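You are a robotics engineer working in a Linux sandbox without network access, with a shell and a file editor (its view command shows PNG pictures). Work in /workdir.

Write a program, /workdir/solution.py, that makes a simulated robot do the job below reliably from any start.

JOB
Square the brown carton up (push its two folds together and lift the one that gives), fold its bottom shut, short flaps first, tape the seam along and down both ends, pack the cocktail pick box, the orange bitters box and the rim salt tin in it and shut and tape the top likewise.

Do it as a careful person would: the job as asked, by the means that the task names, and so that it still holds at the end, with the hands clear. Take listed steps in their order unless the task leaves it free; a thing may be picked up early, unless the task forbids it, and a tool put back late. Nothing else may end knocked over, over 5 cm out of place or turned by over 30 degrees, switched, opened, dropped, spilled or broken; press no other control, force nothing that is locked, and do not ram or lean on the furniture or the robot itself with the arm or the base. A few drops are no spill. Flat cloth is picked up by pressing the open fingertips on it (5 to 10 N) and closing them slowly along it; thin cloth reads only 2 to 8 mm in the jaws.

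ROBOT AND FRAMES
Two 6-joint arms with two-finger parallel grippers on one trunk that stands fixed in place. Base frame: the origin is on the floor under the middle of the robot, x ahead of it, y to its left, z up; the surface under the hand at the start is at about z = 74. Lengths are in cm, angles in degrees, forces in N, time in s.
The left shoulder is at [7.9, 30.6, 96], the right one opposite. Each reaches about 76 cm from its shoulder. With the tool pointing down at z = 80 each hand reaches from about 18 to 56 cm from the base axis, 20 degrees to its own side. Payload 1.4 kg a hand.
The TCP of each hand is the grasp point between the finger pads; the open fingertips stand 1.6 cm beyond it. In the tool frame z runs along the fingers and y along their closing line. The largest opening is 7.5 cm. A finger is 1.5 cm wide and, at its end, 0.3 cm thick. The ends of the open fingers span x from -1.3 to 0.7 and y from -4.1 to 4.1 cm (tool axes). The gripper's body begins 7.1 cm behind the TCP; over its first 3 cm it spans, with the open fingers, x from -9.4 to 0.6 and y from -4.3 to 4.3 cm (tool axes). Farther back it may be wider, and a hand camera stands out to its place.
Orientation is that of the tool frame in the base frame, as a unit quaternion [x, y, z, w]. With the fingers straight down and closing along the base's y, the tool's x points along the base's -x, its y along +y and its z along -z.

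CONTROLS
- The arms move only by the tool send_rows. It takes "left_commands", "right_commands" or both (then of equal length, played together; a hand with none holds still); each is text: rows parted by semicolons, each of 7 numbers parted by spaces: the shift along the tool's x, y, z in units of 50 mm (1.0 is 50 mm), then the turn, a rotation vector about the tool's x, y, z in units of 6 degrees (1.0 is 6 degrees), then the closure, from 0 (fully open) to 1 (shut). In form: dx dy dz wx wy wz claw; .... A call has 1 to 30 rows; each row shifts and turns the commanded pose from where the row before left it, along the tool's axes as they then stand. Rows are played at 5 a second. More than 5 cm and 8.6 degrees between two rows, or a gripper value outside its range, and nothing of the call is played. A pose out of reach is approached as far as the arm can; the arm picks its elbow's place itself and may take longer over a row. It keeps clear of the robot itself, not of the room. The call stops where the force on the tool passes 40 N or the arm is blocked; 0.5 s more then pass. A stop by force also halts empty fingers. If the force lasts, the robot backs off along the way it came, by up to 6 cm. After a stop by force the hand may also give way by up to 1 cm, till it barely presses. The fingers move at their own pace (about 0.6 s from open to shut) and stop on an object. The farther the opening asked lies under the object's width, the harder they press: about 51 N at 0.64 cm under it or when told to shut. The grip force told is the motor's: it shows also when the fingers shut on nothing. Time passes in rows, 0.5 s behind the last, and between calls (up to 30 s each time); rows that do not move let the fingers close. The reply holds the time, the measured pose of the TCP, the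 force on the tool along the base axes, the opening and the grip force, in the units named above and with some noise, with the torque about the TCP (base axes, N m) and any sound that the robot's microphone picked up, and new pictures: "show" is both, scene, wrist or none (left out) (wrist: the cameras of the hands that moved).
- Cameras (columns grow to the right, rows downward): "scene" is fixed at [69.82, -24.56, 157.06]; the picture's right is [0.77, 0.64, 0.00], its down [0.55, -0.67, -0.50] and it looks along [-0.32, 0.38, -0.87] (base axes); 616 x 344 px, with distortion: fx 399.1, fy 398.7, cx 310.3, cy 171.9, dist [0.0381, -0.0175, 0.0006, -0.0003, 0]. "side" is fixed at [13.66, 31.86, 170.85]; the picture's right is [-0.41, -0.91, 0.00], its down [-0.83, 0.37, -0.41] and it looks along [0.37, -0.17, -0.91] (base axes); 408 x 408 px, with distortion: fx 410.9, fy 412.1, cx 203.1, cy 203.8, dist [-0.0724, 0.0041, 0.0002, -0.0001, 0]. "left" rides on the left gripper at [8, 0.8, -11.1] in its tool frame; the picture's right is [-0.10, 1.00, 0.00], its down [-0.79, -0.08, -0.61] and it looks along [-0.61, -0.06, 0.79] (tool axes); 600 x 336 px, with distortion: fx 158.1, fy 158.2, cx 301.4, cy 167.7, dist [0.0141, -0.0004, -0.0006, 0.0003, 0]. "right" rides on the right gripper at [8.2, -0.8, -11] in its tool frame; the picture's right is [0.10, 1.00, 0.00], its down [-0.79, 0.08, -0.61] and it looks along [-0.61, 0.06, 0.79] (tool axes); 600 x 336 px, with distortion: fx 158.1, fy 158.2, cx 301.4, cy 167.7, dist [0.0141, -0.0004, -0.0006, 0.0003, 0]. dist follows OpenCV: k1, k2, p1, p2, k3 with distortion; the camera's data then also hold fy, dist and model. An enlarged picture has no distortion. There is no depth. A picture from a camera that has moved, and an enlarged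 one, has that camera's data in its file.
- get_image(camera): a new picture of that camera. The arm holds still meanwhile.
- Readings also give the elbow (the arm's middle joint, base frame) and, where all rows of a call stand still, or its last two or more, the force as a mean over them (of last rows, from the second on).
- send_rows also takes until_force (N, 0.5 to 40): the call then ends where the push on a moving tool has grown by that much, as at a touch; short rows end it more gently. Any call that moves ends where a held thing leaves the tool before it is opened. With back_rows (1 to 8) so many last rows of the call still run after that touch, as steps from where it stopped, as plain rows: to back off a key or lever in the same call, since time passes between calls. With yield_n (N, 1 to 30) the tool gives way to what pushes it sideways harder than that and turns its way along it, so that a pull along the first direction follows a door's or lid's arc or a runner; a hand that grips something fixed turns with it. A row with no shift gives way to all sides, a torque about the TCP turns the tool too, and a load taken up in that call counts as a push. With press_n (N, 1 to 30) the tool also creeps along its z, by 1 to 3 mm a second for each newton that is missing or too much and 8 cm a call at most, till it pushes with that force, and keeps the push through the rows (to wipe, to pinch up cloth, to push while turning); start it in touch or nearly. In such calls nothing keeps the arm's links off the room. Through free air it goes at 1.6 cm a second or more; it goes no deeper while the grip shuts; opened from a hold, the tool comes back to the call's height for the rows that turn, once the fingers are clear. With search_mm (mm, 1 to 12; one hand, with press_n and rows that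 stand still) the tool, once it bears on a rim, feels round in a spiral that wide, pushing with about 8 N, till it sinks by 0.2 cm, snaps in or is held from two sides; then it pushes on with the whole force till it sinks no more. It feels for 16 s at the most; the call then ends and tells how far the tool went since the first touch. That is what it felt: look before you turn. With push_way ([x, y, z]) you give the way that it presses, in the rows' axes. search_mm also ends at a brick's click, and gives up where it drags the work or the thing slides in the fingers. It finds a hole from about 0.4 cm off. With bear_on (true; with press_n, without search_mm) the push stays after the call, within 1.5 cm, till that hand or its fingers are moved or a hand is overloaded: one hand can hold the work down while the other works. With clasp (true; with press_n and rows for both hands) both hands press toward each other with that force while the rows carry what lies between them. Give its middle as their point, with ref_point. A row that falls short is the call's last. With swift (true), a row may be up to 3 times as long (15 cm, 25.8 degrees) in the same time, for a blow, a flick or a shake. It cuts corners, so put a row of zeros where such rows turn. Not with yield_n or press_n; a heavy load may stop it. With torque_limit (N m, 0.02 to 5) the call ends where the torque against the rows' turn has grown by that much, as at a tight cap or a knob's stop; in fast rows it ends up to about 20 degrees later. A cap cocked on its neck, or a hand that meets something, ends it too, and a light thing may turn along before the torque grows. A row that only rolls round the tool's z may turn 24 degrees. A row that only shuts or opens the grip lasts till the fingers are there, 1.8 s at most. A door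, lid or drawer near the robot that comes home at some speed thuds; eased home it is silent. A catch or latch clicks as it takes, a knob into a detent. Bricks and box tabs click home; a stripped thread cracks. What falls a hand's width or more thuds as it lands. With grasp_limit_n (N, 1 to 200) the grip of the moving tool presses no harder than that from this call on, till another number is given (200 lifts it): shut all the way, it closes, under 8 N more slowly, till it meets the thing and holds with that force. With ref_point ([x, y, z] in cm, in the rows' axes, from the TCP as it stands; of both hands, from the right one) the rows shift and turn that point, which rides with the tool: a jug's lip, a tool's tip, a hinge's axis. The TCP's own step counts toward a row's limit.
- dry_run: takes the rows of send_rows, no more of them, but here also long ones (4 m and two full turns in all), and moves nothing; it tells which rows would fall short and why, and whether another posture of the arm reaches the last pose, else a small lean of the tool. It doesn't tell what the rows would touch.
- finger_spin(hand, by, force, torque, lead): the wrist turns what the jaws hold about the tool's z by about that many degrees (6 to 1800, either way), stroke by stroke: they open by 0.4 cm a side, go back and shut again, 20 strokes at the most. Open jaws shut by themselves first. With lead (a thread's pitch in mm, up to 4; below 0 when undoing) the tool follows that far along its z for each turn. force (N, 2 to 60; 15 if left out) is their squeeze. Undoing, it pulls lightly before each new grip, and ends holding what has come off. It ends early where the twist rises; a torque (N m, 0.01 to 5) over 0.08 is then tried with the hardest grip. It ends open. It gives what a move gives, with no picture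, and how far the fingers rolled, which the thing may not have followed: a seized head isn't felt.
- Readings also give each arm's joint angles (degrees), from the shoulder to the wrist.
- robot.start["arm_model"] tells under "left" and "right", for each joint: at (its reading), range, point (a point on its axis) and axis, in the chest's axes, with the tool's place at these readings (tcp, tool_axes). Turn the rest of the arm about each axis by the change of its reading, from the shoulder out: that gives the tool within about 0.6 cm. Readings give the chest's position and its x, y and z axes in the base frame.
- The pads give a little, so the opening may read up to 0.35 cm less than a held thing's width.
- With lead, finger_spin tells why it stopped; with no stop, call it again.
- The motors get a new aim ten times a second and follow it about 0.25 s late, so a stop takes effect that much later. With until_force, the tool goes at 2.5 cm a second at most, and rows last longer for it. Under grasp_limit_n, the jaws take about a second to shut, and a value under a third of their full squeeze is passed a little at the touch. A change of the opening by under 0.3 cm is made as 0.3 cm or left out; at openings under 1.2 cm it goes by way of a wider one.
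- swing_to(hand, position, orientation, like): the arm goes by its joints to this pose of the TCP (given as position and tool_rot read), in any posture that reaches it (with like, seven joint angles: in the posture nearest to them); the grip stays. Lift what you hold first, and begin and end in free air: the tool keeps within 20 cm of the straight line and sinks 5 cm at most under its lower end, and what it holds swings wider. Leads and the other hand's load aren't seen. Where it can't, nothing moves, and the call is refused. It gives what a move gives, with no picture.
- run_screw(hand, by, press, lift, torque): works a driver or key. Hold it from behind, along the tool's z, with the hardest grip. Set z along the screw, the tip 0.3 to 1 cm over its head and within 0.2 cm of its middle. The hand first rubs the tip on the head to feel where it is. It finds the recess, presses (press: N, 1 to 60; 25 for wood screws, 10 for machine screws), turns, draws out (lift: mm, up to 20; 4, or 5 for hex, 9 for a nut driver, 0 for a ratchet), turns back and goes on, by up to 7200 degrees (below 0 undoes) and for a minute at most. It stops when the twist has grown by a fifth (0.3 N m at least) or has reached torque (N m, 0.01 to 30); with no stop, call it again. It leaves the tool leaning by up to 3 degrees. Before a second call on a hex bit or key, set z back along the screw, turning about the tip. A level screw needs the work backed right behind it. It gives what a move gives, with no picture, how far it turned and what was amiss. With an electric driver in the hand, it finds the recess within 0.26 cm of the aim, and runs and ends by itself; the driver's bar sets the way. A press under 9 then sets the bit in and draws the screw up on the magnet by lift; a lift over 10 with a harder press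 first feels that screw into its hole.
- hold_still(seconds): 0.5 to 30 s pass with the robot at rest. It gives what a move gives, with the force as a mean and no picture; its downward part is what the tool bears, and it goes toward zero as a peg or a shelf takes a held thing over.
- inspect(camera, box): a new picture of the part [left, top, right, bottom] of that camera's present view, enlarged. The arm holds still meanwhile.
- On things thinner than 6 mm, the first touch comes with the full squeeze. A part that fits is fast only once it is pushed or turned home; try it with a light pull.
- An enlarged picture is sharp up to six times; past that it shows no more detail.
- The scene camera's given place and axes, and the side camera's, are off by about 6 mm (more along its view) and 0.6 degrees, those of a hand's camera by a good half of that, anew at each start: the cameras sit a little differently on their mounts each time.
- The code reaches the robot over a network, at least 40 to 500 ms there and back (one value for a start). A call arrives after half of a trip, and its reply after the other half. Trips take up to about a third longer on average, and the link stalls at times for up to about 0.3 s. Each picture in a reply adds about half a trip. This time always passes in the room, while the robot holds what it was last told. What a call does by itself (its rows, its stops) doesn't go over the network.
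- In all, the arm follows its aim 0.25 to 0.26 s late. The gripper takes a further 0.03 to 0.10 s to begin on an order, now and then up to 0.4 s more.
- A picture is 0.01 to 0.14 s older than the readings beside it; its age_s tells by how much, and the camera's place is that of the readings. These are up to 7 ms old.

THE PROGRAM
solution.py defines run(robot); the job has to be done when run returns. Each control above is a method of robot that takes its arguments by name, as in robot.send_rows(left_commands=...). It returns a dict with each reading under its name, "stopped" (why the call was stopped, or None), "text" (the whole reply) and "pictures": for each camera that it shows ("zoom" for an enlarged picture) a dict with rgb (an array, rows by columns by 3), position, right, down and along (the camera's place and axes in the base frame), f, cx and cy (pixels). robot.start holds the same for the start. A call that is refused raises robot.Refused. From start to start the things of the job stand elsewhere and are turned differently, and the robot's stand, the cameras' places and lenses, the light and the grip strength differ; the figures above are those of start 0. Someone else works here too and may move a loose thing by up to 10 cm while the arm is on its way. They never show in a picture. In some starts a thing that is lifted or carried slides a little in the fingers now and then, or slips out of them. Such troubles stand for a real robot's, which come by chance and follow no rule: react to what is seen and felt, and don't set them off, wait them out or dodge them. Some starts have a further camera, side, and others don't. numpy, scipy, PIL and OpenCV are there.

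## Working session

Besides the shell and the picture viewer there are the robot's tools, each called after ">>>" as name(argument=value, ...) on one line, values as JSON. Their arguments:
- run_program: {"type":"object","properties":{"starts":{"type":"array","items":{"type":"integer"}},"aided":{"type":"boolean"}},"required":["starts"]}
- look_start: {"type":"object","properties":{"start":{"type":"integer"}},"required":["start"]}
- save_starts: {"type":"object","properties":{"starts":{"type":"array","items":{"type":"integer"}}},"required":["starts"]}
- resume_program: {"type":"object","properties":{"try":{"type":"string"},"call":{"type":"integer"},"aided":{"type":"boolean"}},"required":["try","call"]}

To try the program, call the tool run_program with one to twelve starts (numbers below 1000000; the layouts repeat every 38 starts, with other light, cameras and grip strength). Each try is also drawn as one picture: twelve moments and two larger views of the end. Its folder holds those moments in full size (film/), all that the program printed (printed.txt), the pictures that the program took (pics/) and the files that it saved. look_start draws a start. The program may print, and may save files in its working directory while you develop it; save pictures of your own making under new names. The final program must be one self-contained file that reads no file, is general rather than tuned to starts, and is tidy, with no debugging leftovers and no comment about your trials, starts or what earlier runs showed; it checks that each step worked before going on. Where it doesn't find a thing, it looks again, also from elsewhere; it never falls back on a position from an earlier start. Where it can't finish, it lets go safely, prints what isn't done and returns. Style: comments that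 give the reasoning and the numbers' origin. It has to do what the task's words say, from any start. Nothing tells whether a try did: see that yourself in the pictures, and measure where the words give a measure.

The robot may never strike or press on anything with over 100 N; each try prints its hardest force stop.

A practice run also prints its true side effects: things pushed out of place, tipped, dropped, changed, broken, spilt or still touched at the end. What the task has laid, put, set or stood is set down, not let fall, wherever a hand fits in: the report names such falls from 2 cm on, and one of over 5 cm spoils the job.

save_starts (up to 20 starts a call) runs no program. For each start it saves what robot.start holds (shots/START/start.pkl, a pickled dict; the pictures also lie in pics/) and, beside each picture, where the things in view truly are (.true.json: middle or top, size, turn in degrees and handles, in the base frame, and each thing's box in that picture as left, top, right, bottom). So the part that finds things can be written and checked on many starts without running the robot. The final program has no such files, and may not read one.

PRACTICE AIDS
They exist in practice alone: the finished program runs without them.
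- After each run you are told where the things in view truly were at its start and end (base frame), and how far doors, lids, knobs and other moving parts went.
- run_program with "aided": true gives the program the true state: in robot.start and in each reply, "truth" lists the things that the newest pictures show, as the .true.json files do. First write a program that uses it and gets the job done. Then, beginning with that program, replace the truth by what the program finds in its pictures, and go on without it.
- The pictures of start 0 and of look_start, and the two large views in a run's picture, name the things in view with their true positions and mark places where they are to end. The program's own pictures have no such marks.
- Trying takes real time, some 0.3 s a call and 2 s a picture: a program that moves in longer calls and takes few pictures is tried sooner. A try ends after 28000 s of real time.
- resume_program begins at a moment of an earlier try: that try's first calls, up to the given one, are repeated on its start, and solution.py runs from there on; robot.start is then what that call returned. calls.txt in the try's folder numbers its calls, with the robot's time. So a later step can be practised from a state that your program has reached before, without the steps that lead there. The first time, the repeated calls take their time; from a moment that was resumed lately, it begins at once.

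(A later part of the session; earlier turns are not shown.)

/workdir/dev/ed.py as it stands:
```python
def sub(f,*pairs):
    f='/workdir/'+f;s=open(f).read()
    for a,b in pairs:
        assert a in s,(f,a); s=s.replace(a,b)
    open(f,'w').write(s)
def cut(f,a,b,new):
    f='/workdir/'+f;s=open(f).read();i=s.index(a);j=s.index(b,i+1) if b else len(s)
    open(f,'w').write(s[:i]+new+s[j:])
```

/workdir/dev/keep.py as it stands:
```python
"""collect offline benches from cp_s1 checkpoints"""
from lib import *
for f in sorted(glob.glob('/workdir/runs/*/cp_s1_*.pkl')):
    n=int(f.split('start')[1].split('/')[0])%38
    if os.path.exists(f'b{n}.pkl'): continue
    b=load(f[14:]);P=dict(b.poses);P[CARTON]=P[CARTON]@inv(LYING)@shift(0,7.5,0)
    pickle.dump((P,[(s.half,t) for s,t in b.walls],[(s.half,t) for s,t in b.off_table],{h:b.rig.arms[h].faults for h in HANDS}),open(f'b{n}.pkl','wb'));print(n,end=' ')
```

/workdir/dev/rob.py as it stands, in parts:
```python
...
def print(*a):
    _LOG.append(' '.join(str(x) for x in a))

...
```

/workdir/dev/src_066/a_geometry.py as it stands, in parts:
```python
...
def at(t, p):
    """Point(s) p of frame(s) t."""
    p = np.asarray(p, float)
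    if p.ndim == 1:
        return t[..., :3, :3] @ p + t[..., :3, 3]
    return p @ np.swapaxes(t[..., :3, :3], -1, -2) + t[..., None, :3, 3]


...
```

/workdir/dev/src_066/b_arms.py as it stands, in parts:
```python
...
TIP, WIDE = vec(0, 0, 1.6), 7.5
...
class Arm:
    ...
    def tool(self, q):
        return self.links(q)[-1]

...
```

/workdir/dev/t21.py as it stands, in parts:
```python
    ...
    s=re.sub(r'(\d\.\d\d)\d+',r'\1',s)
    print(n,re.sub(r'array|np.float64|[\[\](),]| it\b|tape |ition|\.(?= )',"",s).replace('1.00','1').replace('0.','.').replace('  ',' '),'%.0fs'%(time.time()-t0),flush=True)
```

>>> run_program(starts=[4,5,7,10,11,14,15,18], aided=true)

```text
start 4: the program ran to its end; ended at 1054 s after 392 calls; force stops 8, the hardest at 57 N; side effects: gun board was pushed out of place; picture: runs/069_start4/film.png
truly, at the start (base frame, cm): brown carton middle [36.4, 1.4, 74.2], turned -86.0 degrees; cocktail pick box middle [50.9, 31.5, 76.0], turned 161.0 degrees; brown carton inside top [32.0, 1.0, 81.8], turned -86.0 degrees; orange bitters box middle [48.0, 23.0, 76.9], turned 161.0 degrees; rim salt tin middle [54.0, 40.3, 76.8], turned 161.0 degrees; brown carton front bottom flap middle [27.5, 0.7, 74.2], turned to 0.0 degrees (shut 90.0, open 0.0); brown carton left bottom flap middle [27.7, 3.8, 74.8], turned to 0.0 degrees (shut 90.0, open 0.0); brown carton back bottom flap middle [28.6, -14.2, 75.1], turned to 0.0 degrees (shut 90.0, open 0.0); brown carton left wall middle [36.2, 4.4, 74.8], turned to 2.0 degrees (shut 90.0, open 0.0); brown carton back wall middle [37.5, -13.6, 75.1], turned to 178.0 degrees (shut 90.0, open 0.0); brown carton right bottom flap middle [29.2, -17.2, 74.4], turned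 to -0.0 degrees (shut 90.0, open 0.0); brown carton right wall middle [37.7, -16.6, 74.4], turned to 2.0 degrees (shut 90.0, open 0.0); brown carton left top flap middle [44.7, 5.0, 74.8], turned to 0.0 degrees (shut 90.0, open 0.0); brown carton front top flap middle [45.3, 2.0, 74.2], turned to 0.0 degrees (shut 90.0, open 0.0); brown carton back top flap middle [46.3, -13.0, 75.1], turned to 0.0 degrees (shut 90.0, open 0.0); brown carton right top flap middle [46.1, -16.0, 74.4], turned to -0.0 degrees (shut 90.0, open 0.0)
truly, at the end (base frame, cm): cocktail pick box middle [50.9, 31.5, 76.0], turned 161.0 degrees; orange bitters box middle [48.0, 23.0, 76.9], turned 161.0 degrees; rim salt tin middle [54.0, 40.3, 76.8], turned 161.0 degrees; brown carton back bottom flap middle [27.8, -27.2, 89.5], turned to 0.4 degrees (shut 90.0, open 0.0); brown carton back wall middle [36.7, -28.4, 89.5], turned to 86.8 degrees (shut 90.0, open 0.0); brown carton left bottom flap middle [29.6, -17.2, 81.9], turned to 0.9 degrees (shut 90.0, open 0.0); brown carton left wall middle [38.0, -18.2, 81.8], turned to 93.2 degrees (shut 90.0, open 0.0); brown carton back top flap middle [45.4, -29.5, 89.0], turned to 7.5 degrees (shut 90.0, open 0.0); brown carton right bottom flap middle [26.8, -38.2, 81.8], turned to 1.1 degrees (shut 90.0, open 0.0); brown carton left top flap middle [46.4, -19.2, 81.8], turned to -1.5 degrees (shut 90.0, open 0.0); brown carton right wall middle [35.2, -39.4, 81.9], turned to 93.2 degrees (shut 90.0, open 0.0); brown carton front bottom flap middle [27.7, -28.1, 74.2], turned to 0.3 degrees (shut 90.0, open 0.0); brown carton right top flap middle [43.6, -40.4, 81.8], turned to 1.7 degrees (shut 90.0, open 0.0); brown carton front top flap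 middle [45.4, -30.4, 74.2], turned to 0.9 degrees (shut 90.0, open 0.0); red tape gun middle [39.5, -48.2, 77.8], turned -5.0 degrees; gift board middle [51.1, 32.0, 74.4], turned 161.0 degrees
truly, parts that move: brown carton front bottom flap turns from 90 (shut) to 0 (open) degrees: 0 at the start, 0 to 1.2 on the way, 0.3 at the end; brown carton left bottom flap turns from 90 (shut) to 0 (open) degrees: 0 at the start, -0.9 to 4.4 on the way, 0.9 at the end; brown carton back bottom flap turns from 90 (shut) to 0 (open) degrees: 0 at the start, -1.5 to 0.4 on the way, 0.4 at the end; brown carton left wall turns from 90 (shut) to 0 (open) degrees: 2 at the start, 2 to 135 on the way, 93.2 at the end; brown carton back wall turns from 90 (shut) to 0 (open) degrees: 178 at the start, 45 to 178 on the way, 86.8 at the end; brown carton right bottom flap turns from 90 (shut) to 0 (open) degrees: -0 at the start, -0 to 1.9 on the way, 1.1 at the end; brown carton right wall turns from 90 (shut) to 0 (open) degrees: 2 at the start, 2 to 135 on the way, 93.2 at the end; brown carton left top flap turns from 90 (shut) to 0 (open) degrees: 0 at the start, -4.6 to 0 on the way, -1.5 at the end

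start 5: the program ran to its end; ended at 306 s after 155 calls; force stops 1, the hardest at 40 N; side effects: carton front bottom is still touched; picture: runs/069_start5/film.png
truly, at the start (base frame, cm): brown carton middle [35.7, 10.9, 74.2], turned -84.0 degrees; cocktail pick box middle [45.3, 38.0, 76.0], turned -115.0 degrees; brown carton inside top [31.3, 10.4, 81.8], turned -84.0 degrees; orange bitters box middle [53.4, 34.1, 76.9], turned -115.0 degrees; rim salt tin middle [36.9, 42.0, 76.8], turned -115.0 degrees; brown carton back bottom flap middle [28.5, -5.0, 75.1], turned to 0.0 degrees (shut 90.0, open 0.0); brown carton front bottom flap middle [26.9, 9.9, 74.2], turned to 0.1 degrees (shut 90.0, open 0.0); brown carton left bottom flap middle [26.9, 13.0, 74.8], turned to 0.0 degrees (shut 90.0, open 0.0); brown carton back wall middle [37.4, -4.0, 75.1], turned to 178.0 degrees (shut 90.0, open 0.0); brown carton right bottom flap middle [29.3, -7.9, 74.4], turned to -0.0 degrees (shut 90.0, open 0.0); brown carton left wall middle [35.4, 13.9, 74.8], turned to 2.0 degrees (shut 90.0, open 0.0); brown carton right wall middle [37.7, -7.0, 74.4], turned to 2.0 degrees (shut 90.0, open 0.0); gift board middle [44.8, 38.2, 74.4], turned -115.0 degrees; brown carton back top flap middle [46.2, -3.0, 75.1], turned to 0.0 degrees (shut 90.0, open 0.0); brown carton front top flap middle [44.5, 11.9, 74.2], turned to 0.1 degrees (shut 90.0, open 0.0); brown carton left top flap middle [43.8, 14.8, 74.8], turned to 0.0 degrees (shut 90.0, open 0.0)
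truly, at the end (base frame, cm): brown carton middle [21.9, -2.8, 81.6], turned -93.0 degrees; cocktail pick box middle [45.3, 38.0, 76.0], turned -115.0 degrees; brown carton inside top [23.1, -2.9, 90.4], turned -93.0 degrees; orange bitters box middle [53.4, 34.1, 76.9], turned -115.0 degrees; rim salt tin middle [36.9, 42.0, 76.8], turned -115.0 degrees; brown carton back bottom flap middle [24.1, -5.1, 99.1], turned to -0.3 degrees (shut 90.0, open 0.0); brown carton right bottom flap middle [19.2, -15.1, 92.7], turned to -8.7 degrees (shut 90.0, open 0.0); brown carton left bottom flap middle [20.3, 6.8, 92.8], turned to 1.3 degrees (shut 90.0, open 0.0); brown carton back wall middle [31.1, -5.4, 93.6], turned to 98.4 degrees (shut 90.0, open 0.0); brown carton right wall middle [26.0, -14.8, 87.6], turned to 81.6 degrees (shut 90.0, open 0.0); brown carton left wall middle [27.0, 6.5, 87.6], turned to 81.6 degrees (shut 90.0, open 0.0); brown carton front bottom flap middle [14.9, -2.5, 87.1], turned to 0.8 degrees (shut 90.0, open 0.0); brown carton back top flap middle [38.1, -5.8, 88.2], turned to 0.4 degrees (shut 90.0, open 0.0); brown carton right top flap middle [32.7, -15.2, 82.4], turned to -0.6 degrees (shut 90.0, open 0.0); brown carton left top flap middle [33.7, 6.2, 82.4], turned to 0.1 degrees (shut 90.0, open 0.0); brown carton front top flap middle [29.0, -3.2, 76.3], turned to 2.7 degrees (shut 90.0, open 0.0)
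truly, parts that move: brown carton back bottom flap turns from 90 (shut) to 0 (open) degrees: 0 at the start, -5.1 to 0 on the way, -0.3 at the end; brown carton front bottom flap turns from 90 (shut) to 0 (open) degrees: 0.1 at the start, -0.1 to 0.8 on the way, 0.8 at the end; brown carton left bottom flap turns from 90 (shut) to 0 (open) degrees: 0 at the start, 0 to 4 on the way, 1.3 at the end; brown carton back wall turns from 90 (shut) to 0 (open) degrees: 178 at the start, 45 to 178 on the way, 98.4 at the end; brown carton right bottom flap turns from 90 (shut) to 0 (open) degrees: -0 at the start, -23.6 to -0 on the way, -8.7 at the end; brown carton left wall turns from 90 (shut) to 0 (open) degrees: 2 at the start, 2 to 135 on the way, 81.6 at the end; brown carton right wall turns from 90 (shut) to 0 (open) degrees: 2 at the start, 2 to 135 on the way, 81.6 at the end; brown carton back top flap turns from 90 (shut) to 0 (open) degrees: 0 at the start, 0 to 0.4 on the way, 0.4 at the end

start 7: the program ran to its end; ended at 418 s after 174 calls; force stops 5, the hardest at 49 N; side effects: none; picture: runs/069_start7/film.png
truly, at the start (base frame, cm): brown carton middle [41.3, 7.4, 74.2], turned -50.0 degrees; cocktail pick box middle [38.1, 35.5, 76.0], turned 94.0 degrees; brown carton inside top [37.8, 4.5, 81.8], turned -50.0 degrees; orange bitters box middle [29.1, 35.0, 76.9], turned 94.0 degrees; rim salt tin middle [47.4, 36.1, 76.8], turned 94.0 degrees; brown carton left bottom flap middle [32.8, 4.2, 74.8], turned to 0.0 degrees (shut 90.0, open 0.0); brown carton front bottom flap middle [34.5, 1.7, 74.2], turned to 0.0 degrees (shut 90.0, open 0.0); gift board middle [38.6, 35.6, 74.4], turned 94.0 degrees; brown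 carton left wall middle [39.3, 9.7, 74.8], turned to 2.0 degrees (shut 90.0, open 0.0); brown carton back bottom flap middle [44.1, -9.8, 75.1], turned to 0.0 degrees (shut 90.0, open 0.0); brown carton left top flap middle [45.9, 15.1, 74.8], turned to 0.0 degrees (shut 90.0, open 0.0); brown carton back wall middle [50.9, -4.1, 75.1], turned to 178.0 degrees (shut 90.0, open 0.0); brown carton front top flap middle [48.1, 13.1, 74.2], turned to 0.0 degrees (shut 90.0, open 0.0); brown carton back top flap middle [57.7, 1.5, 75.1], turned to 0.0 degrees (shut 90.0, open 0.0); red tape gun middle [43.4, -33.6, 77.8], turned 2.0 degrees; tape gun board middle [43.9, -33.9, 74.4], turned -88.0 degrees
truly, at the end (base frame, cm): brown carton middle [44.3, 4.1, 74.2], turned -32.0 degrees; cocktail pick box middle [38.1, 35.5, 76.0], turned 94.0 degrees; brown carton inside top [41.9, 0.3, 81.8], turned -32.0 degrees; orange bitters box middle [29.1, 35.0, 76.9], turned 94.0 degrees; rim salt tin middle [47.4, 36.1, 76.8], turned 94.0 degrees; brown carton left wall middle [41.5, 5.9, 76.6], turned to 15.5 degrees (shut 90.0, open 0.0); brown carton left bottom flap middle [37.0, -1.3, 76.6], turned to -0.4 degrees (shut 90.0, open 0.0); brown carton left top flap middle [46.0, 13.0, 76.6], turned to -0.0 degrees (shut 90.0, open 0.0); brown carton front bottom flap middle [39.6, -3.4, 74.2], turned to 1.0 degrees (shut 90.0, open 0.0); gift board middle [38.6, 35.6, 74.4], turned 94.0 degrees; red tape gun middle [43.4, -33.6, 77.8], turned 2.0 degrees; brown carton back bottom flap middle [51.8, -11.1, 78.6], turned to -0.3 degrees (shut 90.0, open 0.0); brown carton front top flap middle [49.1, 11.6, 74.2], turned to 1.0 degrees (shut 90.0, open 0.0); tape gun board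 middle [43.9, -33.9, 74.4], turned -88.0 degrees; brown carton right bottom flap middle [54.8, -12.6, 76.2], turned to 1.0 degrees (shut 90.0, open 0.0); brown carton back wall middle [56.5, -3.6, 78.6], turned to 164.5 degrees (shut 90.0, open 0.0)
truly, parts that move: brown carton left bottom flap turns from 90 (shut) to 0 (open) degrees: 0 at the start, -0.4 to 0 on the way, -0.4 at the end; brown carton front bottom flap turns from 90 (shut) to 0 (open) degrees: 0 at the start, 0 to 1 on the way, 1 at the end; brown carton left wall turns from 90 (shut) to 0 (open) degrees: 2 at the start, 2 to 36 on the way, 15.5 at the end; brown carton back bottom flap turns from 90 (shut) to 0 (open) degrees: 0 at the start, -0.5 to 0 on the way, -0.3 at the end; brown carton left top flap turns from 90 (shut) to 0 (open) degrees: 0 at the start, -0.2 to 0 on the way, -0 at the end; brown carton back wall turns from 90 (shut) to 0 (open) degrees: 178 at the start, 144 to 178 on the way, 164.5 at the end; brown carton front top flap turns from 90 (shut) to 0 (open) degrees: 0 at the start, 0 to 1.4 on the way, 1 at the end; brown carton back top flap turns from 90 (shut) to 0 (open) degrees: 0 at the start, 0 to 0.1 on the way, 0.1 at the end

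start 10: the program ran to its end; ended at 236 s after 115 calls; force stops 1, the hardest at 40 N; side effects: none; picture: runs/069_start10/film.png
truly, at the start (base frame, cm): brown carton middle [36.7, 6.2, 74.2], turned -87.0 degrees; cocktail pick box middle [44.0, 32.0, 76.0], turned 76.0 degrees; brown carton inside top [32.3, 6.0, 81.8], turned -87.0 degrees; orange bitters box middle [35.3, 34.3, 76.9], turned 76.0 degrees; rim salt tin middle [53.0, 29.7, 76.8], turned 76.0 degrees; brown carton back bottom flap middle [28.6, -9.2, 75.1], turned to 0.0 degrees (shut 90.0, open 0.0); brown carton front bottom flap middle [27.8, 5.8, 74.2], turned to 0.0 degrees (shut 90.0, open 0.0); brown carton left bottom flap middle [28.1, 8.8, 74.8], turned to 0.0 degrees (shut 90.0, open 0.0); brown carton back wall middle [37.5, -8.7, 75.1], turned to 178.0 degrees (shut 90.0, open 0.0); brown carton left wall middle [36.6, 9.2, 74.8], turned to 2.0 degrees (shut 90.0, open 0.0); brown carton back top flap middle [46.4, -8.3, 75.1], turned to 0.0 degrees (shut 90.0, open 0.0); brown carton front top flap middle [45.6, 6.7, 74.2], turned to 0.0 degrees (shut 90.0, open 0.0); brown carton left top flap middle [45.0, 9.7, 74.8], turned to 0.0 degrees (shut 90.0, open 0.0); gift board middle [44.5, 31.9, 74.4], turned 76.0 degrees; red tape gun middle [42.2, -27.9, 77.8], turned -1.0 degrees; tape gun board middle [42.6, -28.3, 74.4], turned -91.0 degrees
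truly, at the end (base frame, cm): brown carton middle [32.8, 13.7, 74.2], turned -86.0 degrees; cocktail pick box middle [44.2, 33.3, 76.0], turned 78.0 degrees; brown carton inside top [28.4, 13.4, 81.8], turned -86.0 degrees; orange bitters box middle [35.4, 35.2, 76.9], turned 78.0 degrees; rim salt tin middle [53.3, 31.3, 76.8], turned 77.0 degrees; brown carton left bottom flap middle [24.2, 16.3, 75.6], turned to 0.3 degrees (shut 90.0, open 0.0); brown carton back bottom flap middle [24.9, -1.7, 76.7], turned to -0.3 degrees (shut 90.0, open 0.0); brown carton left wall middle [32.6, 16.8, 75.6], turned to 8.1 degrees (shut 90.0, open 0.0); brown carton right bottom flap middle [25.5, -4.7, 75.3], turned to 0.8 degrees (shut 90.0, open 0.0); brown carton front bottom flap middle [24.0, 13.2, 74.2], turned to 0.3 degrees (shut 90.0, open 0.0); brown carton back wall middle [33.8, -1.1, 76.7], turned to 171.9 degrees (shut 90.0, open 0.0); brown carton right wall middle [34.0, -4.2, 75.2], turned to 8.1 degrees (shut 90.0, open 0.0); brown carton left top flap middle [41.1, 17.4, 75.6], turned to 0.4 degrees (shut 90.0, open 0.0); brown carton front top flap middle [41.7, 14.3, 74.2], turned to 0.2 degrees (shut 90.0, open 0.0); brown carton back top flap middle [42.6, -0.5, 76.7], turned to -0.5 degrees (shut 90.0, open 0.0); brown carton right top flap middle [42.5, -3.6, 75.3], turned to 0.8 degrees (shut 90.0, open 0.0)
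truly, parts that move: brown carton back bottom flap turns from 90 (shut) to 0 (open) degrees: 0 at the start, -0.3 to 0 on the way, -0.3 at the end; brown carton front bottom flap turns from 90 (shut) to 0 (open) degrees: 0 at the start, -0.1 to 0.3 on the way, 0.3 at the end; brown carton left bottom flap turns from 90 (shut) to 0 (open) degrees: 0 at the start, 0 to 0.5 on the way, 0.3 at the end; brown carton back wall turns from 90 (shut) to 0 (open) degrees: 178 at the start, 170.2 to 178 on the way, 171.9 at the end; brown carton left wall turns from 90 (shut) to 0 (open) degrees: 2 at the start, 2 to 9.8 on the way, 8.1 at the end; brown carton back top flap turns from 90 (shut) to 0 (open) degrees: 0 at the start, -0.5 to 0 on the way, -0.5 at the end; brown carton front top flap turns from 90 (shut) to 0 (open) degrees: 0 at the start, 0 to 0.3 on the way, 0.2 at the end; brown carton left top flap turns from 90 (shut) to 0 (open) degrees: 0 at the start, 0 to 0.4 on the way, 0.4 at the end

start 11: the program ran to its end; ended at 339 s after 138 calls; force stops 1, the hardest at 46 N; side effects: none; picture: runs/069_start11/film.png
truly, at the start (base frame, cm): brown carton middle [34.8, 1.3, 74.2], turned -76.0 degrees; cocktail pick box middle [33.8, 33.5, 76.0], turned 176.0 degrees; brown carton inside top [30.5, 0.2, 81.8], turned -76.0 degrees; orange bitters box middle [33.1, 24.6, 76.9], turned 176.0 degrees; rim salt tin middle [34.4, 42.8, 76.8], turned 176.0 degrees; brown carton left bottom flap middle [25.8, 2.2, 74.8], turned to 0.0 degrees (shut 90.0, open 0.0); brown carton front bottom flap middle [26.2, -0.9, 74.2], turned to 0.0 degrees (shut 90.0, open 0.0); gift board middle [33.8, 34.0, 74.4], turned 176.0 degrees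; brown carton left wall middle [34.1, 4.2, 74.8], turned to 2.0 degrees (shut 90.0, open 0.0); brown carton back bottom flap middle [29.8, -15.4, 75.1], turned to 0.0 degrees (shut 90.0, open 0.0); brown carton left top flap middle [42.3, 6.3, 74.8], turned to 0.0 degrees (shut 90.0, open 0.0); brown carton front top flap middle [43.4, 3.5, 74.2], turned to 0.0 degrees (shut 90.0, open 0.0); brown carton back wall middle [38.4, -13.2, 75.1], turned to 178.0 degrees (shut 90.0, open 0.0); brown carton right bottom flap middle [30.9, -18.2, 74.4], turned to -0.0 degrees (shut 90.0, open 0.0); brown carton right wall middle [39.2, -16.2, 74.4], turned to 2.0 degrees (shut 90.0, open 0.0); brown carton back top flap middle [47.1, -11.1, 75.1], turned to 0.0 degrees (shut 90.0, open 0.0)
truly, at the end (base frame, cm): brown carton middle [26.6, 2.1, 86.6], turned -166.0 degrees; cocktail pick box middle [33.8, 33.5, 76.0], turned 176.0 degrees; brown carton inside top [28.4, -5.4, 91.1], turned -166.0 degrees; orange bitters box middle [33.1, 24.6, 76.9], turned 176.0 degrees; rim salt tin middle [34.4, 42.8, 76.8], turned 176.0 degrees; brown carton back bottom flap middle [26.6, -13.3, 95.5], turned to -0.1 degrees (shut 90.0, open 0.0); brown carton right bottom flap middle [16.1, -8.0, 95.1], turned to -1.1 degrees (shut 90.0, open 0.0); brown carton front bottom flap middle [26.6, 2.0, 95.5], turned to 0.8 degrees (shut 90.0, open 0.0); brown carton back wall middle [26.6, -13.3, 86.6], turned to 103.6 degrees (shut 90.0, open 0.0); brown carton right wall middle [16.2, -8.1, 86.6], turned to 76.4 degrees (shut 90.0, open 0.0); brown carton left bottom flap middle [36.9, -3.2, 95.1], turned to 1.3 degrees (shut 90.0, open 0.0); brown carton left wall middle [37.0,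 -3.2, 86.6], turned to 76.4 degrees (shut 90.0, open 0.0); brown carton right top flap middle [16.2, -8.0, 78.2], turned to -0.1 degrees (shut 90.0, open 0.0); brown carton back top flap middle [26.6, -13.2, 77.8], turned to 0.7 degrees (shut 90.0, open 0.0); brown carton front top flap middle [26.6, 2.0, 77.8], turned to 0.6 degrees (shut 90.0, open 0.0); brown carton left top flap middle [37.0, -3.2, 78.2], turned to -0.0 degrees (shut 90.0, open 0.0)
truly, parts that move: brown carton left bottom flap turns from 90 (shut) to 0 (open) degrees: 0 at the start, 0 to 1.5 on the way, 1.3 at the end; brown carton front bottom flap turns from 90 (shut) to 0 (open) degrees: 0 at the start, 0 to 1.4 on the way, 0.8 at the end; brown carton left wall turns from 90 (shut) to 0 (open) degrees: 2 at the start, 2 to 135 on the way, 76.4 at the end; brown carton back bottom flap turns from 90 (shut) to 0 (open) degrees: 0 at the start, -2 to 0 on the way, -0.1 at the end; brown carton left top flap turns from 90 (shut) to 0 (open) degrees: 0 at the start, 0 to 0 on the way, -0 at the end; brown carton front top flap turns from 90 (shut) to 0 (open) degrees: 0 at the start, 0 to 0.8 on the way, 0.6 at the end; brown carton back wall turns from 90 (shut) to 0 (open) degrees: 178 at the start, 45 to 178 on the way, 103.6 at the end; brown carton right bottom flap turns from 90 (shut) to 0 (open) degrees: -0 at the start, -5.1 to -0 on the way, -1.1 at the end

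start 14: the program ran to its end; ended at 549 s after 205 calls; force stops 0; side effects: none; picture: runs/069_start14/film.png
truly, at the start (base frame, cm): brown carton middle [47.6, 17.7, 74.2], turned -76.0 degrees; cocktail pick box middle [52.9, 39.5, 76.0], turned 87.0 degrees; brown carton inside top [43.2, 16.7, 81.8], turned -76.0 degrees; orange bitters box middle [43.9, 39.9, 76.9], turned 87.0 degrees; rim salt tin middle [62.2, 39.1, 76.8], turned 87.0 degrees; brown carton back bottom flap middle [42.5, 1.1, 75.1], turned to 0.0 degrees (shut 90.0, open 0.0); brown carton right bottom flap middle [43.6, -1.8, 74.4], turned to -0.0 degrees (shut 90.0, open 0.0); brown carton front bottom flap middle [38.9, 15.7, 74.2], turned to 0.0 degrees (shut 90.0, open 0.0); brown carton left bottom flap middle [38.6, 18.7, 74.8], turned to 0.0 degrees (shut 90.0, open 0.0); brown carton back wall middle [51.1, 3.2, 75.1], turned to 178.0 degrees (shut 90.0, open 0.0); brown carton right wall middle [51.8, 0.2, 74.4], turned to 2.0 degrees (shut 90.0, open 0.0); gift board middle [53.4, 39.5, 74.4], turned 87.0 degrees; brown carton left wall middle [46.9, 20.7, 74.8], turned to 2.0 degrees (shut 90.0, open 0.0); brown carton back top flap middle [59.7, 5.3, 75.1], turned to 0.0 degrees (shut 90.0, open 0.0); brown carton left top flap middle [55.1, 22.7, 74.8], turned to 0.0 degrees (shut 90.0, open 0.0); brown carton front top flap middle [56.2, 19.8, 74.2], turned to 0.0 degrees (shut 90.0, open 0.0)
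truly, at the end (base frame, cm): brown carton middle [46.7, 15.0, 87.1], turned -50.0 degrees; cocktail pick box middle [52.9, 39.5, 76.0], turned 87.0 degrees; brown carton inside top [52.8, 19.8, 91.5], turned -50.0 degrees; orange bitters box middle [43.9, 39.9, 76.9], turned 87.0 degrees; rim salt tin middle [62.2, 39.1, 76.8], turned 87.0 degrees; brown carton front bottom flap middle [47.2, 14.8, 96.0], turned to 3.5 degrees (shut 90.0, open 0.0); brown carton left bottom flap middle [48.4, 24.8, 91.9], turned to 92.6 degrees (shut 90.0, open 0.0); brown carton left wall middle [45.9, 28.0, 87.6], turned to 88.4 degrees (shut 90.0, open 0.0); brown carton back bottom flap middle [56.7, 22.4, 94.4], turned to 52.5 degrees (shut 90.0, open 0.0); brown carton left top flap middle [45.7, 28.3, 79.1], turned to 0.1 degrees (shut 90.0, open 0.0); brown carton front top flap middle [46.4, 15.3, 78.2], turned to -0.3 degrees (shut 90.0, open 0.0); brown carton right bottom flap middle [57.4, 14.4, 91.3], turned to 92.3 degrees (shut 90.0, open 0.0); brown carton back wall middle [58.8, 24.5, 87.1], turned to 91.6 degrees (shut 90.0, open 0.0); brown carton right wall middle [59.6, 11.6, 86.6], turned to 88.4 degrees (shut 90.0, open 0.0); brown carton back top flap middle [58.1, 24.5, 78.2], turned to 7.9 degrees (shut 90.0, open 0.0); gift board middle [53.4, 39.5, 74.4], turned 87.0 degrees
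truly, parts that move: brown carton back bottom flap turns from 90 (shut) to 0 (open) degrees: 0 at the start, -0.6 to 90.4 on the way, 52.5 at the end; brown carton right bottom flap turns from 90 (shut) to 0 (open) degrees: -0 at the start, -0 to 155.9 on the way, 92.3 at the end; brown carton front bottom flap turns from 90 (shut) to 0 (open) degrees: 0 at the start, -2.4 to 3.5 on the way, 3.5 at the end; brown carton left bottom flap turns from 90 (shut) to 0 (open) degrees: 0 at the start, 0 to 155.7 on the way, 92.6 at the end; brown carton back wall turns from 90 (shut) to 0 (open) degrees: 178 at the start, 45 to 178 on the way, 91.6 at the end; brown carton right wall turns from 90 (shut) to 0 (open) degrees: 2 at the start, 2 to 135 on the way, 88.4 at the end; brown carton left wall turns from 90 (shut) to 0 (open) degrees: 2 at the start, 2 to 135 on the way, 88.4 at the end; brown carton back top flap turns from 90 (shut) to 0 (open) degrees: 0 at the start, -0.6 to 19.1 on the way, 7.9 at the end

start 15: the program ran to its end; ended at 272 s after 124 calls; force stops 1, the hardest at 46 N; side effects: none; picture: runs/069_start15/film.png
truly, at the start (base frame, cm): brown carton middle [30.5, 7.5, 74.2], turned -79.0 degrees; cocktail pick box middle [42.1, 40.0, 76.0], turned -3.0 degrees; brown carton inside top [26.1, 6.7, 81.8], turned -79.0 degrees; orange bitters box middle [42.5, 49.0, 76.9], turned -3.0 degrees; rim salt tin middle [41.6, 30.7, 76.8], turned -3.0 degrees; brown carton front bottom flap middle [21.8, 5.9, 74.2], turned to 0.0 degrees (shut 90.0, open 0.0); brown carton left wall middle [29.9, 10.5, 74.8], turned to 2.0 degrees (shut 90.0, open 0.0); brown carton left bottom flap middle [21.6, 8.9, 74.8],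 turned to 0.0 degrees (shut 90.0, open 0.0); brown carton back wall middle [33.3, -7.2, 75.1], turned to 178.0 degrees (shut 90.0, open 0.0); brown carton back bottom flap middle [24.5, -8.9, 75.1], turned to 0.0 degrees (shut 90.0, open 0.0); brown carton left top flap middle [38.3, 12.0, 74.8], turned to 0.0 degrees (shut 90.0, open 0.0); brown carton front top flap middle [39.2, 9.1, 74.2], turned to 0.0 degrees (shut 90.0, open 0.0); brown carton right bottom flap middle [25.5, -11.8, 74.4], turned to -0.0 degrees (shut 90.0, open 0.0); brown carton right wall middle [33.8, -10.2, 74.4], turned to 2.0 degrees (shut 90.0, open 0.0); gift board middle [42.0, 39.5, 74.4], turned -3.0 degrees; brown carton back top flap middle [42.0, -5.6, 75.1], turned to 0.0 degrees (shut 90.0, open 0.0)
truly, at the end (base frame, cm): brown carton middle [31.8, 14.8, 84.9], turned 85.0 degrees; cocktail pick box middle [42.1, 40.0, 76.0], turned -3.0 degrees; orange bitters box middle [42.5, 49.0, 76.9], turned -3.0 degrees; rim salt tin middle [41.6, 30.7, 76.8], turned -3.0 degrees; brown carton left bottom flap middle [22.6, 7.6, 95.5], turned to 0.1 degrees (shut 90.0, open 0.0); brown carton left wall middle [31.1, 6.8, 95.5], turned to 91.6 degrees (shut 90.0, open 0.0); brown carton front bottom flap middle [23.0, 15.5, 84.8], turned to 1.3 degrees (shut 90.0, open 0.0); brown carton left top flap middle [39.5, 6.0, 95.5], turned to 0.1 degrees (shut 90.0, open 0.0); brown carton back bottom flap middle [21.5, 0.3, 84.9], turned to -0.0 degrees (shut 90.0, open 0.0); brown carton back wall middle [30.4, -0.5, 84.9], turned to 88.4 degrees (shut 90.0, open 0.0); brown carton front top flap middle [40.7, 13.9, 84.9], turned to -0.1 degrees (shut 90.0, open 0.0); brown carton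 back top flap middle [39.2, -1.4, 84.9], turned to -0.0 degrees (shut 90.0, open 0.0); brown carton right bottom flap middle [22.7, 8.2, 74.3], turned to 1.3 degrees (shut 90.0, open 0.0); brown carton right wall middle [31.1, 7.4, 74.2], turned to 91.6 degrees (shut 90.0, open 0.0); brown carton right top flap middle [39.6, 6.6, 74.2], turned to 1.0 degrees (shut 90.0, open 0.0); red tape gun middle [37.9, -37.0, 77.8], turned 10.0 degrees
truly, parts that move: brown carton front bottom flap turns from 90 (shut) to 0 (open) degrees: 0 at the start, 0 to 1.8 on the way, 1.3 at the end; brown carton left wall turns from 90 (shut) to 0 (open) degrees: 2 at the start, 2 to 135 on the way, 91.6 at the end; brown carton left bottom flap turns from 90 (shut) to 0 (open) degrees: 0 at the start, 0 to 0.1 on the way, 0.1 at the end; brown carton back wall turns from 90 (shut) to 0 (open) degrees: 178 at the start, 45 to 178 on the way, 88.4 at the end; brown carton back bottom flap turns from 90 (shut) to 0 (open) degrees: 0 at the start, 0 to 0 on the way, -0 at the end; brown carton left top flap turns from 90 (shut) to 0 (open) degrees: 0 at the start, 0 to 0.1 on the way, 0.1 at the end; brown carton front top flap turns from 90 (shut) to 0 (open) degrees: 0 at the start, -0.1 to 0 on the way, -0.1 at the end; brown carton right bottom flap turns from 90 (shut) to 0 (open) degrees: -0 at the start, -0 to 1.3 on the way, 1.3 at the end

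start 18: the program ran to its end; ended at 817 s after 323 calls; force stops 4, the hardest at 51 N; side effects: none; picture: runs/069_start18/film.png
truly, at the start (base frame, cm): brown carton middle [34.7, 1.6, 74.2], turned -78.0 degrees; cocktail pick box middle [36.6, 31.6, 76.0], turned 12.0 degrees; brown carton inside top [30.3, 0.7, 81.8], turned -78.0 degrees; orange bitters box middle [34.8, 40.4, 76.9], turned 12.0 degrees; rim salt tin middle [38.5, 22.5, 76.8], turned 12.0 degrees; brown carton left bottom flap middle [25.8, 2.9, 74.8], turned to 0.0 degrees (shut 90.0, open 0.0); brown carton front bottom flap middle [26.0, -0.2, 74.2], turned to 0.0 degrees (shut 90.0, open 0.0); brown carton left wall middle [34.1, 4.6, 74.8], turned to 2.0 degrees (shut 90.0, open 0.0); brown carton back bottom flap middle [29.0, -14.9, 75.1], turned to 0.0 degrees (shut 90.0, open 0.0); brown carton left top flap middle [42.4, 6.3, 74.8], turned to 0.0 degrees (shut 90.0, open 0.0); brown carton back wall middle [37.7, -13.1, 75.1], turned to 178.0 degrees (shut 90.0, open 0.0); brown carton front top flap middle [43.4, 3.4, 74.2], turned to 0.0 degrees (shut 90.0, open 0.0); gift board middle [36.7, 31.1, 74.4], turned 12.0 degrees; brown carton right bottom flap middle [30.0, -17.7, 74.4], turned to -0.0 degrees (shut 90.0, open 0.0); brown carton right wall middle [38.4, -16.0, 74.4], turned to 2.0 degrees (shut 90.0, open 0.0); brown carton back top flap middle [46.4, -11.3, 75.1], turned to 0.0 degrees (shut 90.0, open 0.0)
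truly, at the end (base frame, cm): brown carton middle [31.0, 8.8, 87.1], turned -119.0 degrees; cocktail pick box middle [36.6, 31.6, 76.0], turned 12.0 degrees; brown carton inside top [37.8, 5.0, 91.4], turned -119.0 degrees; orange bitters box middle [34.8, 40.4, 76.9], turned 12.0 degrees; rim salt tin middle [38.5, 22.5, 76.8], turned 12.0 degrees; brown carton front bottom flap middle [31.2, 8.6, 96.0], turned to 1.4 degrees (shut 90.0, open 0.0); brown carton right bottom flap middle [34.5, -1.4, 91.0], turned to 97.9 degrees (shut 90.0, open 0.0); brown carton right wall middle [32.5, -4.6, 86.8], turned to 87.5 degrees (shut 90.0, open 0.0); brown carton left bottom flap middle [40.9, 10.8, 91.6], turned to 91.3 degrees (shut 90.0, open 0.0); brown carton back bottom flap middle [41.6, 2.1, 94.2], turned to 52.4 degrees (shut 90.0, open 0.0); brown carton left wall middle [42.8, 14.1, 87.0], turned to 87.5 degrees (shut 90.0, open 0.0); brown carton front top flap middle [29.9, 9.5, 78.4], turned to -18.4 degrees (shut 90.0, open 0.0); brown carton right top flap middle [32.3, -4.3, 78.3], turned to 0.6 degrees (shut 90.0, open 0.0); brown carton back wall middle [44.2, 0.8, 86.7], turned to 92.5 degrees (shut 90.0, open 0.0); brown carton left top flap middle [42.6, 14.3, 78.5], turned to 1.1 degrees (shut 90.0, open 0.0); brown carton back top flap middle [43.8, 1.1, 77.9], turned to 4.5 degrees (shut 90.0, open 0.0)
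truly, parts that move: brown carton left bottom flap turns from 90 (shut) to 0 (open) degrees: 0 at the start, -0.3 to 153.4 on the way, 91.3 at the end; brown carton front bottom flap turns from 90 (shut) to 0 (open) degrees: 0 at the start, -0.6 to 3.3 on the way, 1.4 at the end; brown carton left wall turns from 90 (shut) to 0 (open) degrees: 2 at the start, 2 to 135 on the way, 87.5 at the end; brown carton back bottom flap turns from 90 (shut) to 0 (open) degrees: 0 at the start, 0 to 90.6 on the way, 52.4 at the end; brown carton left top flap turns from 90 (shut) to 0 (open) degrees: 0 at the start, 0 to 1.5 on the way, 1.1 at the end; brown carton back wall turns from 90 (shut) to 0 (open) degrees: 178 at the start, 45 to 178 on the way, 92.5 at the end; brown carton front top flap turns from 90 (shut) to 0 (open) degrees: 0 at the start, -36.2 to 1.9 on the way, -18.4 at the end; brown carton right bottom flap turns from 90 (shut) to 0 (open) degrees: -0 at the start, -0.1 to 165.2 on the way, 97.9 at the end
```

```bash
cd /workdir/dev; ./S 069; python3 keep.py; cat S W
```

```text
069_start10: s0@0 s1@63  156s cpu 24
85 BLOCKED stopped in row 21 (left hand): the force on the tool passed its limit at 40 N (the readings are from after the stop); the commanded pose is
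91 MISHAP Trouble('the hands cannot get at the carton to square it up') begin:1370 < open_out:1662 < square_up:1686
97 MISHAP Trouble('the hands cannot get at the carton to square it up') begin:1370 < open_out:1662 < square_up:1686
103 MISHAP Trouble('the hands cannot get at the carton to square it up') begin:1370 < open_out:1662 < square_up:1686
069_start11: s0@0 s1@65  189s cpu 25
93 BLOCKED stopped in row 28 (right hand): the force on the tool passed its limit at 46 N (the readings are from after the stop); the commanded pose i
114 MISHAP Trouble('the hands cannot get at the carton to square it up') begin:1370 < square_up:1691
120 MISHAP Trouble('the hands cannot get at the carton to square it up') begin:1370 < square_up:1691
126 MISHAP Trouble('the hands cannot get at the carton to square it up') begin:1370 < square_up:1691
069_start14: s0@0 s1@64 s2@112  419s cpu 66
192 MISHAP Trouble('the carton does not look as it should') look:1304 < fold_down:1830 < <genexpr>:1838 < fold_pair:1838 < fold_shut:1846
199 DONE 705s
069_start15: s0@0 s1@67  169s cpu 23
94 BLOCKED stopped in row 27 (left hand): the force on the tool passed its limit at 46 N (the readings are from after the stop); the commanded pose is
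100 MISHAP Trouble('the carton does not look as it should') look:1304 < open_out:1680 < square_up:1686
106 MISHAP Trouble('the carton does not look as it should') look:1304
112 MISHAP Trouble('the carton does not look as it should') look:1304
069_start18: s0@0 s1@64 s2@211  774s cpu 75
96 BLOCKED stopped in row 29 (right hand): the force on the tool passed its limit at 51 N (the readings are from after the stop); the commanded pose i
113 BLOCKED stopped in row 28 (right hand): the force on the tool passed its limit at 46 N (the readings are from after the stop); the commanded pose 
130 BLOCKED stopped in row 29 (right hand): the force on the tool passed its limit at 48 N (the readings are from after the stop); the commanded pose 
147 BLOCKED stopped in row 28 (right hand): the force on the tool passed its limit at 47 N (the readings are from after the stop); the commanded pose 
069_start4: s0@0 s1@65  183s cpu 26
74 BLOCKED row 19 (row 19: the arm would meet the robot's body; short by 0.6 cm and 2.0 degrees) |C 36.2 1.7 74.2 y -85.0 t 0 W 2 b 0 0 0 0 t 0 0 0 0
152 BLOCKED row 15 (row 15: joint 4 at its end (1 is at the shoulder); short by 0.6 cm and 0.0 degrees) |C 38.7 4.2 74.2 y -97.0 t 0 W 2 b -1 0 0 0 t 
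177 MISHAP Trouble('the carton does not open') square_up:1688
194 BLOCKED stopped in row 29 (right hand): the force on the tool passed its limit at 40 N (the readings are from after the stop); the commanded pose 
069_start5: s0@0 s1@65  176s cpu 24
125 BLOCKED stopped in row 29 (left hand): the force on the tool passed its limit at 40 N (the readings are from after the stop); the commanded pose i
131 MISHAP Trouble('the carton does not look as it should') look:1304 < open_out:1680 < square_up:1686
137 MISHAP Trouble('the carton does not look as it should') look:1304
143 MISHAP Trouble('the carton does not look as it should') look:1304
069_start7: s0@0 s1@65  191s cpu 24
73 BLOCKED stopped in row 17 (left hand): the force on the tool passed its limit at 40 N (the readings are from after the stop); the commanded pose is
86 BLOCKED stopped in row 16 (left hand): the force on the tool passed its limit at 49 N (the readings are from after the stop); the commanded pose is
99 BLOCKED stopped in row 17 (left hand): the force on the tool passed its limit at 47 N (the readings are from after the stop); the commanded pose is
112 BLOCKED stopped in row 17 (left hand): the force on the tool passed its limit at 48 N (the readings are from after the stop); the commanded pose i
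10 11 14 15 18 4 #!/bin/bash
# S run: one short summary per start
for d in /workdir/runs/$1*; do echo "$(basename $d): $(grep '== s' $d/log.txt | awk '{printf "%s@%s ", $3, $1}') $(grep '== s' $d/log.txt | tail -1 | grep -o '[0-9]*s cpu.*')"; grep "MISHAP\|BLOCKED\|GAVE\|DONE\|FAIL\|False" $d/log.txt | cut -c1-${2:-150} | head -${3:-4}; done
#!/bin/bash
# W run from to: log without flap truth
/workdir/dev/G $1 400 | awk -v a=$2 -v b=$3 '$1+0>=a && $1+0<=b' | sed -E 's/ b [-0-9 ]+ t [-0-9 ]+$//; s/\[\] //; s/y None t None //' | grep -v "look \[[0-9. ]\{2,4\}\] \[[-0. 1]*\]" | cut -c1-120
```

```bash
cd /workdir/dev
python3 - <<'E'
import sys;sys.path.insert(0,'.')
from ed import *
cut('dev/C','    print(n,',None,'''    f=lambda v:','.join('%.1f'%x for x in v)
    print(n,*[x for h in HANDS for x in (f(at(b.rig.tool(h),TIP)),'F%d,%d,%d'%tuple(r[h+'_ft_force']))],'C',f(c.get('centre',[])),'y%s t%s'%(c.get('yaw',''),c.get('tilt','')),'W'+a('left wall'),*[a(k+e+' flap') for e in(' bottom',' top') for k in ('left', 'right', 'front', 'back') if len(sys.argv)>4],(r.get('stopped') or '')[11:25])
''')
E
for a in "10 70 86" "7 73 73" "15 88 95" "18 90 97" "11 88 94" "5 95 126"; do set -- $a; echo == $1; ./C 069_start$1/ $2 $3 2>/dev/null || ./C 069_start$1 $2 $3; done; grep -h felt ../runs/069*/log.txt | awk '{printf "%s%s ",substr($3,1,1),$4}'
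```

```text
== 10
70 35.7,-0.8,75.1 F-2,2,21 30.0,-33.5,103.1 F0,-1,1 C  y t W2 
71 34.9,3.1,77.3 F0,0,-1 30.0,-33.5,103.1 F1,0,2 C  y t W2 
76 34.9,3.1,77.4 F1,-1,-1 30.0,-33.6,103.1 F0,1,0 C  y t W2 
77 44.4,28.3,81.9 F1,0,-1 30.0,-33.6,103.1 F0,1,0 C  y t W2 
78 33.5,20.2,77.1 F1,0,0 30.0,-33.6,103.1 F0,0,-1 C  y t W2 
79 33.5,20.2,77.1 F1,0,0 35.1,-19.3,77.2 F0,0,1 C  y t W2 
84 33.3,20.0,74.3 F-13,18,27 35.1,-19.2,74.2 F-9,-11,18 C 36.4,8.1,74.2 y-87.0 t0 W2 
85 33.6,19.4,74.5 F0,0,0 34.7,-17.4,74.6 F-1,0,0 C 36.5,8.7,74.2 y-90.0 t0 W2 row 21 (left h
86 23.6,13.1,103.2 F0,0,-1 34.4,-16.9,74.8 F-1,-1,1 C 33.1,9.4,74.2 y-83.0 t0 W10 
== 7
73 32.7,15.2,74.2 F0,0,1 57.6,-14.9,74.2 F0,0,0 C 41.3,7.4,74.2 y-50.0 t0 W2 row 17 (left h
== 15
88 31.3,18.5,74.0 F-2,11,18 38.8,-19.8,74.3 F0,-1,9 C 35.0,7.0,74.2 y-79.0 t0 W2 
89 31.7,17.2,74.2 F-3,8,0 38.2,-16.9,80.1 F2,-10,0 C 35.0,7.2,74.2 y-79.0 t0 W23 
90 31.7,17.2,74.2 F-1,5,0 38.2,-15.7,82.7 F0,-5,0 C 35.1,7.2,74.2 y-79.0 t0 W34 
91 32.4,14.1,84.0 F0,2,-2 35.7,-3.0,89.5 F0,-1,0 C 35.6,5.2,79.2 y-79.0 t29 W125 
92 32.5,11.3,88.8 F-2,11,-3 35.4,-2.5,90.5 F2,-11,4 C 35.6,4.4,81.6 y-78.0 t45 W135 
93 32.2,10.1,89.6 F0,1,0 32.4,-3.6,91.0 F1,-2,3 C 34.3,4.6,82.8 y-82.0 t54 W135 
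94 36.9,9.1,98.2 F0,1,4 35.2,-3.4,94.6 F2,0,1 C 35.2,13.8,84.8 y81.0 t97 W97 row 27 (left h
95 22.6,13.3,101.6 F0,0,0 35.2,-3.5,94.4 F0,0,0 C 31.8,14.8,84.9 y85.0 t92 W92 
== 18
91 30.6,12.2,76.7 F-1,0,0 39.3,-14.2,90.1 F0,0,0 C 36.7,0.5,74.2 y-71.0 t0 W86 
92 32.7,7.8,81.2 F0,1,0 38.3,-10.4,88.9 F3,-1,0 C 38.5,-3.0,75.6 y-70.0 t8 W115 
93 32.8,6.1,85.8 F-2,6,0 38.4,-10.7,89.0 F2,-5,0 C 38.7,-3.8,77.9 y-69.0 t21 W127 
94 33.3,3.8,89.3 F-5,14,-1 38.4,-10.6,89.7 F5,-15,5 C 38.8,-4.3,79.8 y-68.0 t33 W135 
95 32.1,7.2,89.3 F-1,1,0 32.7,-7.0,91.0 F0,-3,4 C 36.7,-3.0,79.5 y-78.0 t29 W135 
96 35.4,6.8,90.2 F1,0,-1 36.1,-5.8,97.9 F0,1,7 C 37.8,-7.3,74.2 y-83.0 t0 W105 row 29 (right 
97 22.9,12.6,103.3 F0,0,1 36.1,-5.8,97.8 F0,1,6 C 37.8,-7.4,74.2 y-83.0 t0 W105 
== 11
88 36.8,10.7,74.6 F-2,11,0 44.8,-23.4,79.3 F5,-11,0 C 40.7,1.2,74.2 y-77.0 t0 W19 
89 36.9,10.9,74.5 F-1,5,0 44.5,-22.0,82.7 F0,-4,0 C 40.8,1.3,74.3 y-77.0 t0 W34 
90 37.9,8.1,83.2 F0,1,-2 41.4,-9.5,89.5 F3,0,0 C 41.2,-1.0,78.6 y-80.0 t25 W122 
91 38.2,5.3,88.8 F-1,12,-3 41.2,-9.5,89.9 F2,-10,1 C 41.0,-2.0,81.4 y-83.0 t41 W135 
92 38.8,2.1,89.8 F2,10,2 33.4,-12.5,89.8 F-2,-9,2 C 38.4,-5.5,82.2 y-108.0 t48 W135 
93 38.9,1.6,91.6 F1,4,0 33.9,-12.0,95.5 F-2,-5,5 C 28.8,-3.2,86.9 y-153.0 t88 W135 row 28 (right 
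94 22.8,12.8,102.5 F0,-1,1 34.2,-12.1,94.9 F-2,0,3 C 29.4,4.8,86.6 y-132.0 t90 W94 
== 5
95 34.8,6.0,77.3 F0,0,-1 30.3,-33.1,103.2 F1,0,0 C  y t W2 
100 35.4,4.9,77.5 F-1,2,0 30.3,-33.1,103.2 F1,0,1 C  y t W2 
105 34.9,4.9,75.1 F-4,1,18 30.3,-33.1,103.2 F0,0,2 C  y t W2 
106 34.9,5.9,77.3 F0,0,0 30.3,-33.1,103.2 F1,0,1 C  y t W2 
111 34.9,6.0,77.4 F1,-1,-1 30.4,-33.1,103.3 F-1,0,-2 C  y t W2 
112 31.4,24.4,76.8 F2,0,-1 30.4,-33.1,103.3 F0,0,-1 C  y t W2 
113 31.4,24.4,76.8 F2,2,0 30.4,-33.1,103.3 F-1,0,-2 C  y t W2 
114 31.4,24.4,76.8 F0,0,0 35.6,-14.7,77.1 F0,0,0 C  y t W2 
119 31.4,24.2,74.0 F-1,5,8 35.6,-14.3,74.3 F-4,-3,16 C 35.0,12.6,74.2 y-84.0 t0 W2 
120 31.5,22.8,74.3 F-2,14,0 35.2,-11.9,79.6 F3,-14,1 C 35.2,12.8,74.2 y-85.0 t0 W20 
121 31.6,22.9,74.2 F-1,4,0 35.0,-10.4,83.1 F0,-5,1 C 35.2,12.7,74.2 y-85.0 t0 W35 
122 31.7,21.1,81.3 F0,3,-3 33.5,2.4,89.8 F2,0,1 C 34.5,11.4,77.9 y-84.0 t20 W115 
123 32.3,17.0,88.5 F-1,13,-4 33.7,2.1,89.9 F2,-13,1 C 34.7,9.6,81.4 y-84.0 t42 W135 
124 32.6,13.6,89.0 F0,11,0 33.7,-1.8,89.8 F0,-10,2 C 35.4,6.5,81.5 y-82.0 t44 W135 
125 33.9,13.1,91.9 F0,5,3 35.1,-1.0,92.3 F1,-4,2 C 27.6,5.2,86.6 y-129.0 t90 W135 row 29 (left h
126 24.0,13.7,102.5 F1,0,0 35.2,-0.9,92.0 F0,0,1 C 23.6,11.9,89.4 y-106.0 t96 W98 
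l-0.08 r-0.18 l-0.16 r0.17 l-0.10 r0.03 l-0.07 r-0.01 l-0.11 r0.12 l-0.07 r0.08 l-0.11 r0.08 l0.88 r1.31 l0.99 r1.23 l0.92 r1.36 l0.95 r1.41 l-0.04 r0.13 l-0.16 r0.02 l-0.20 r-0.19 
```

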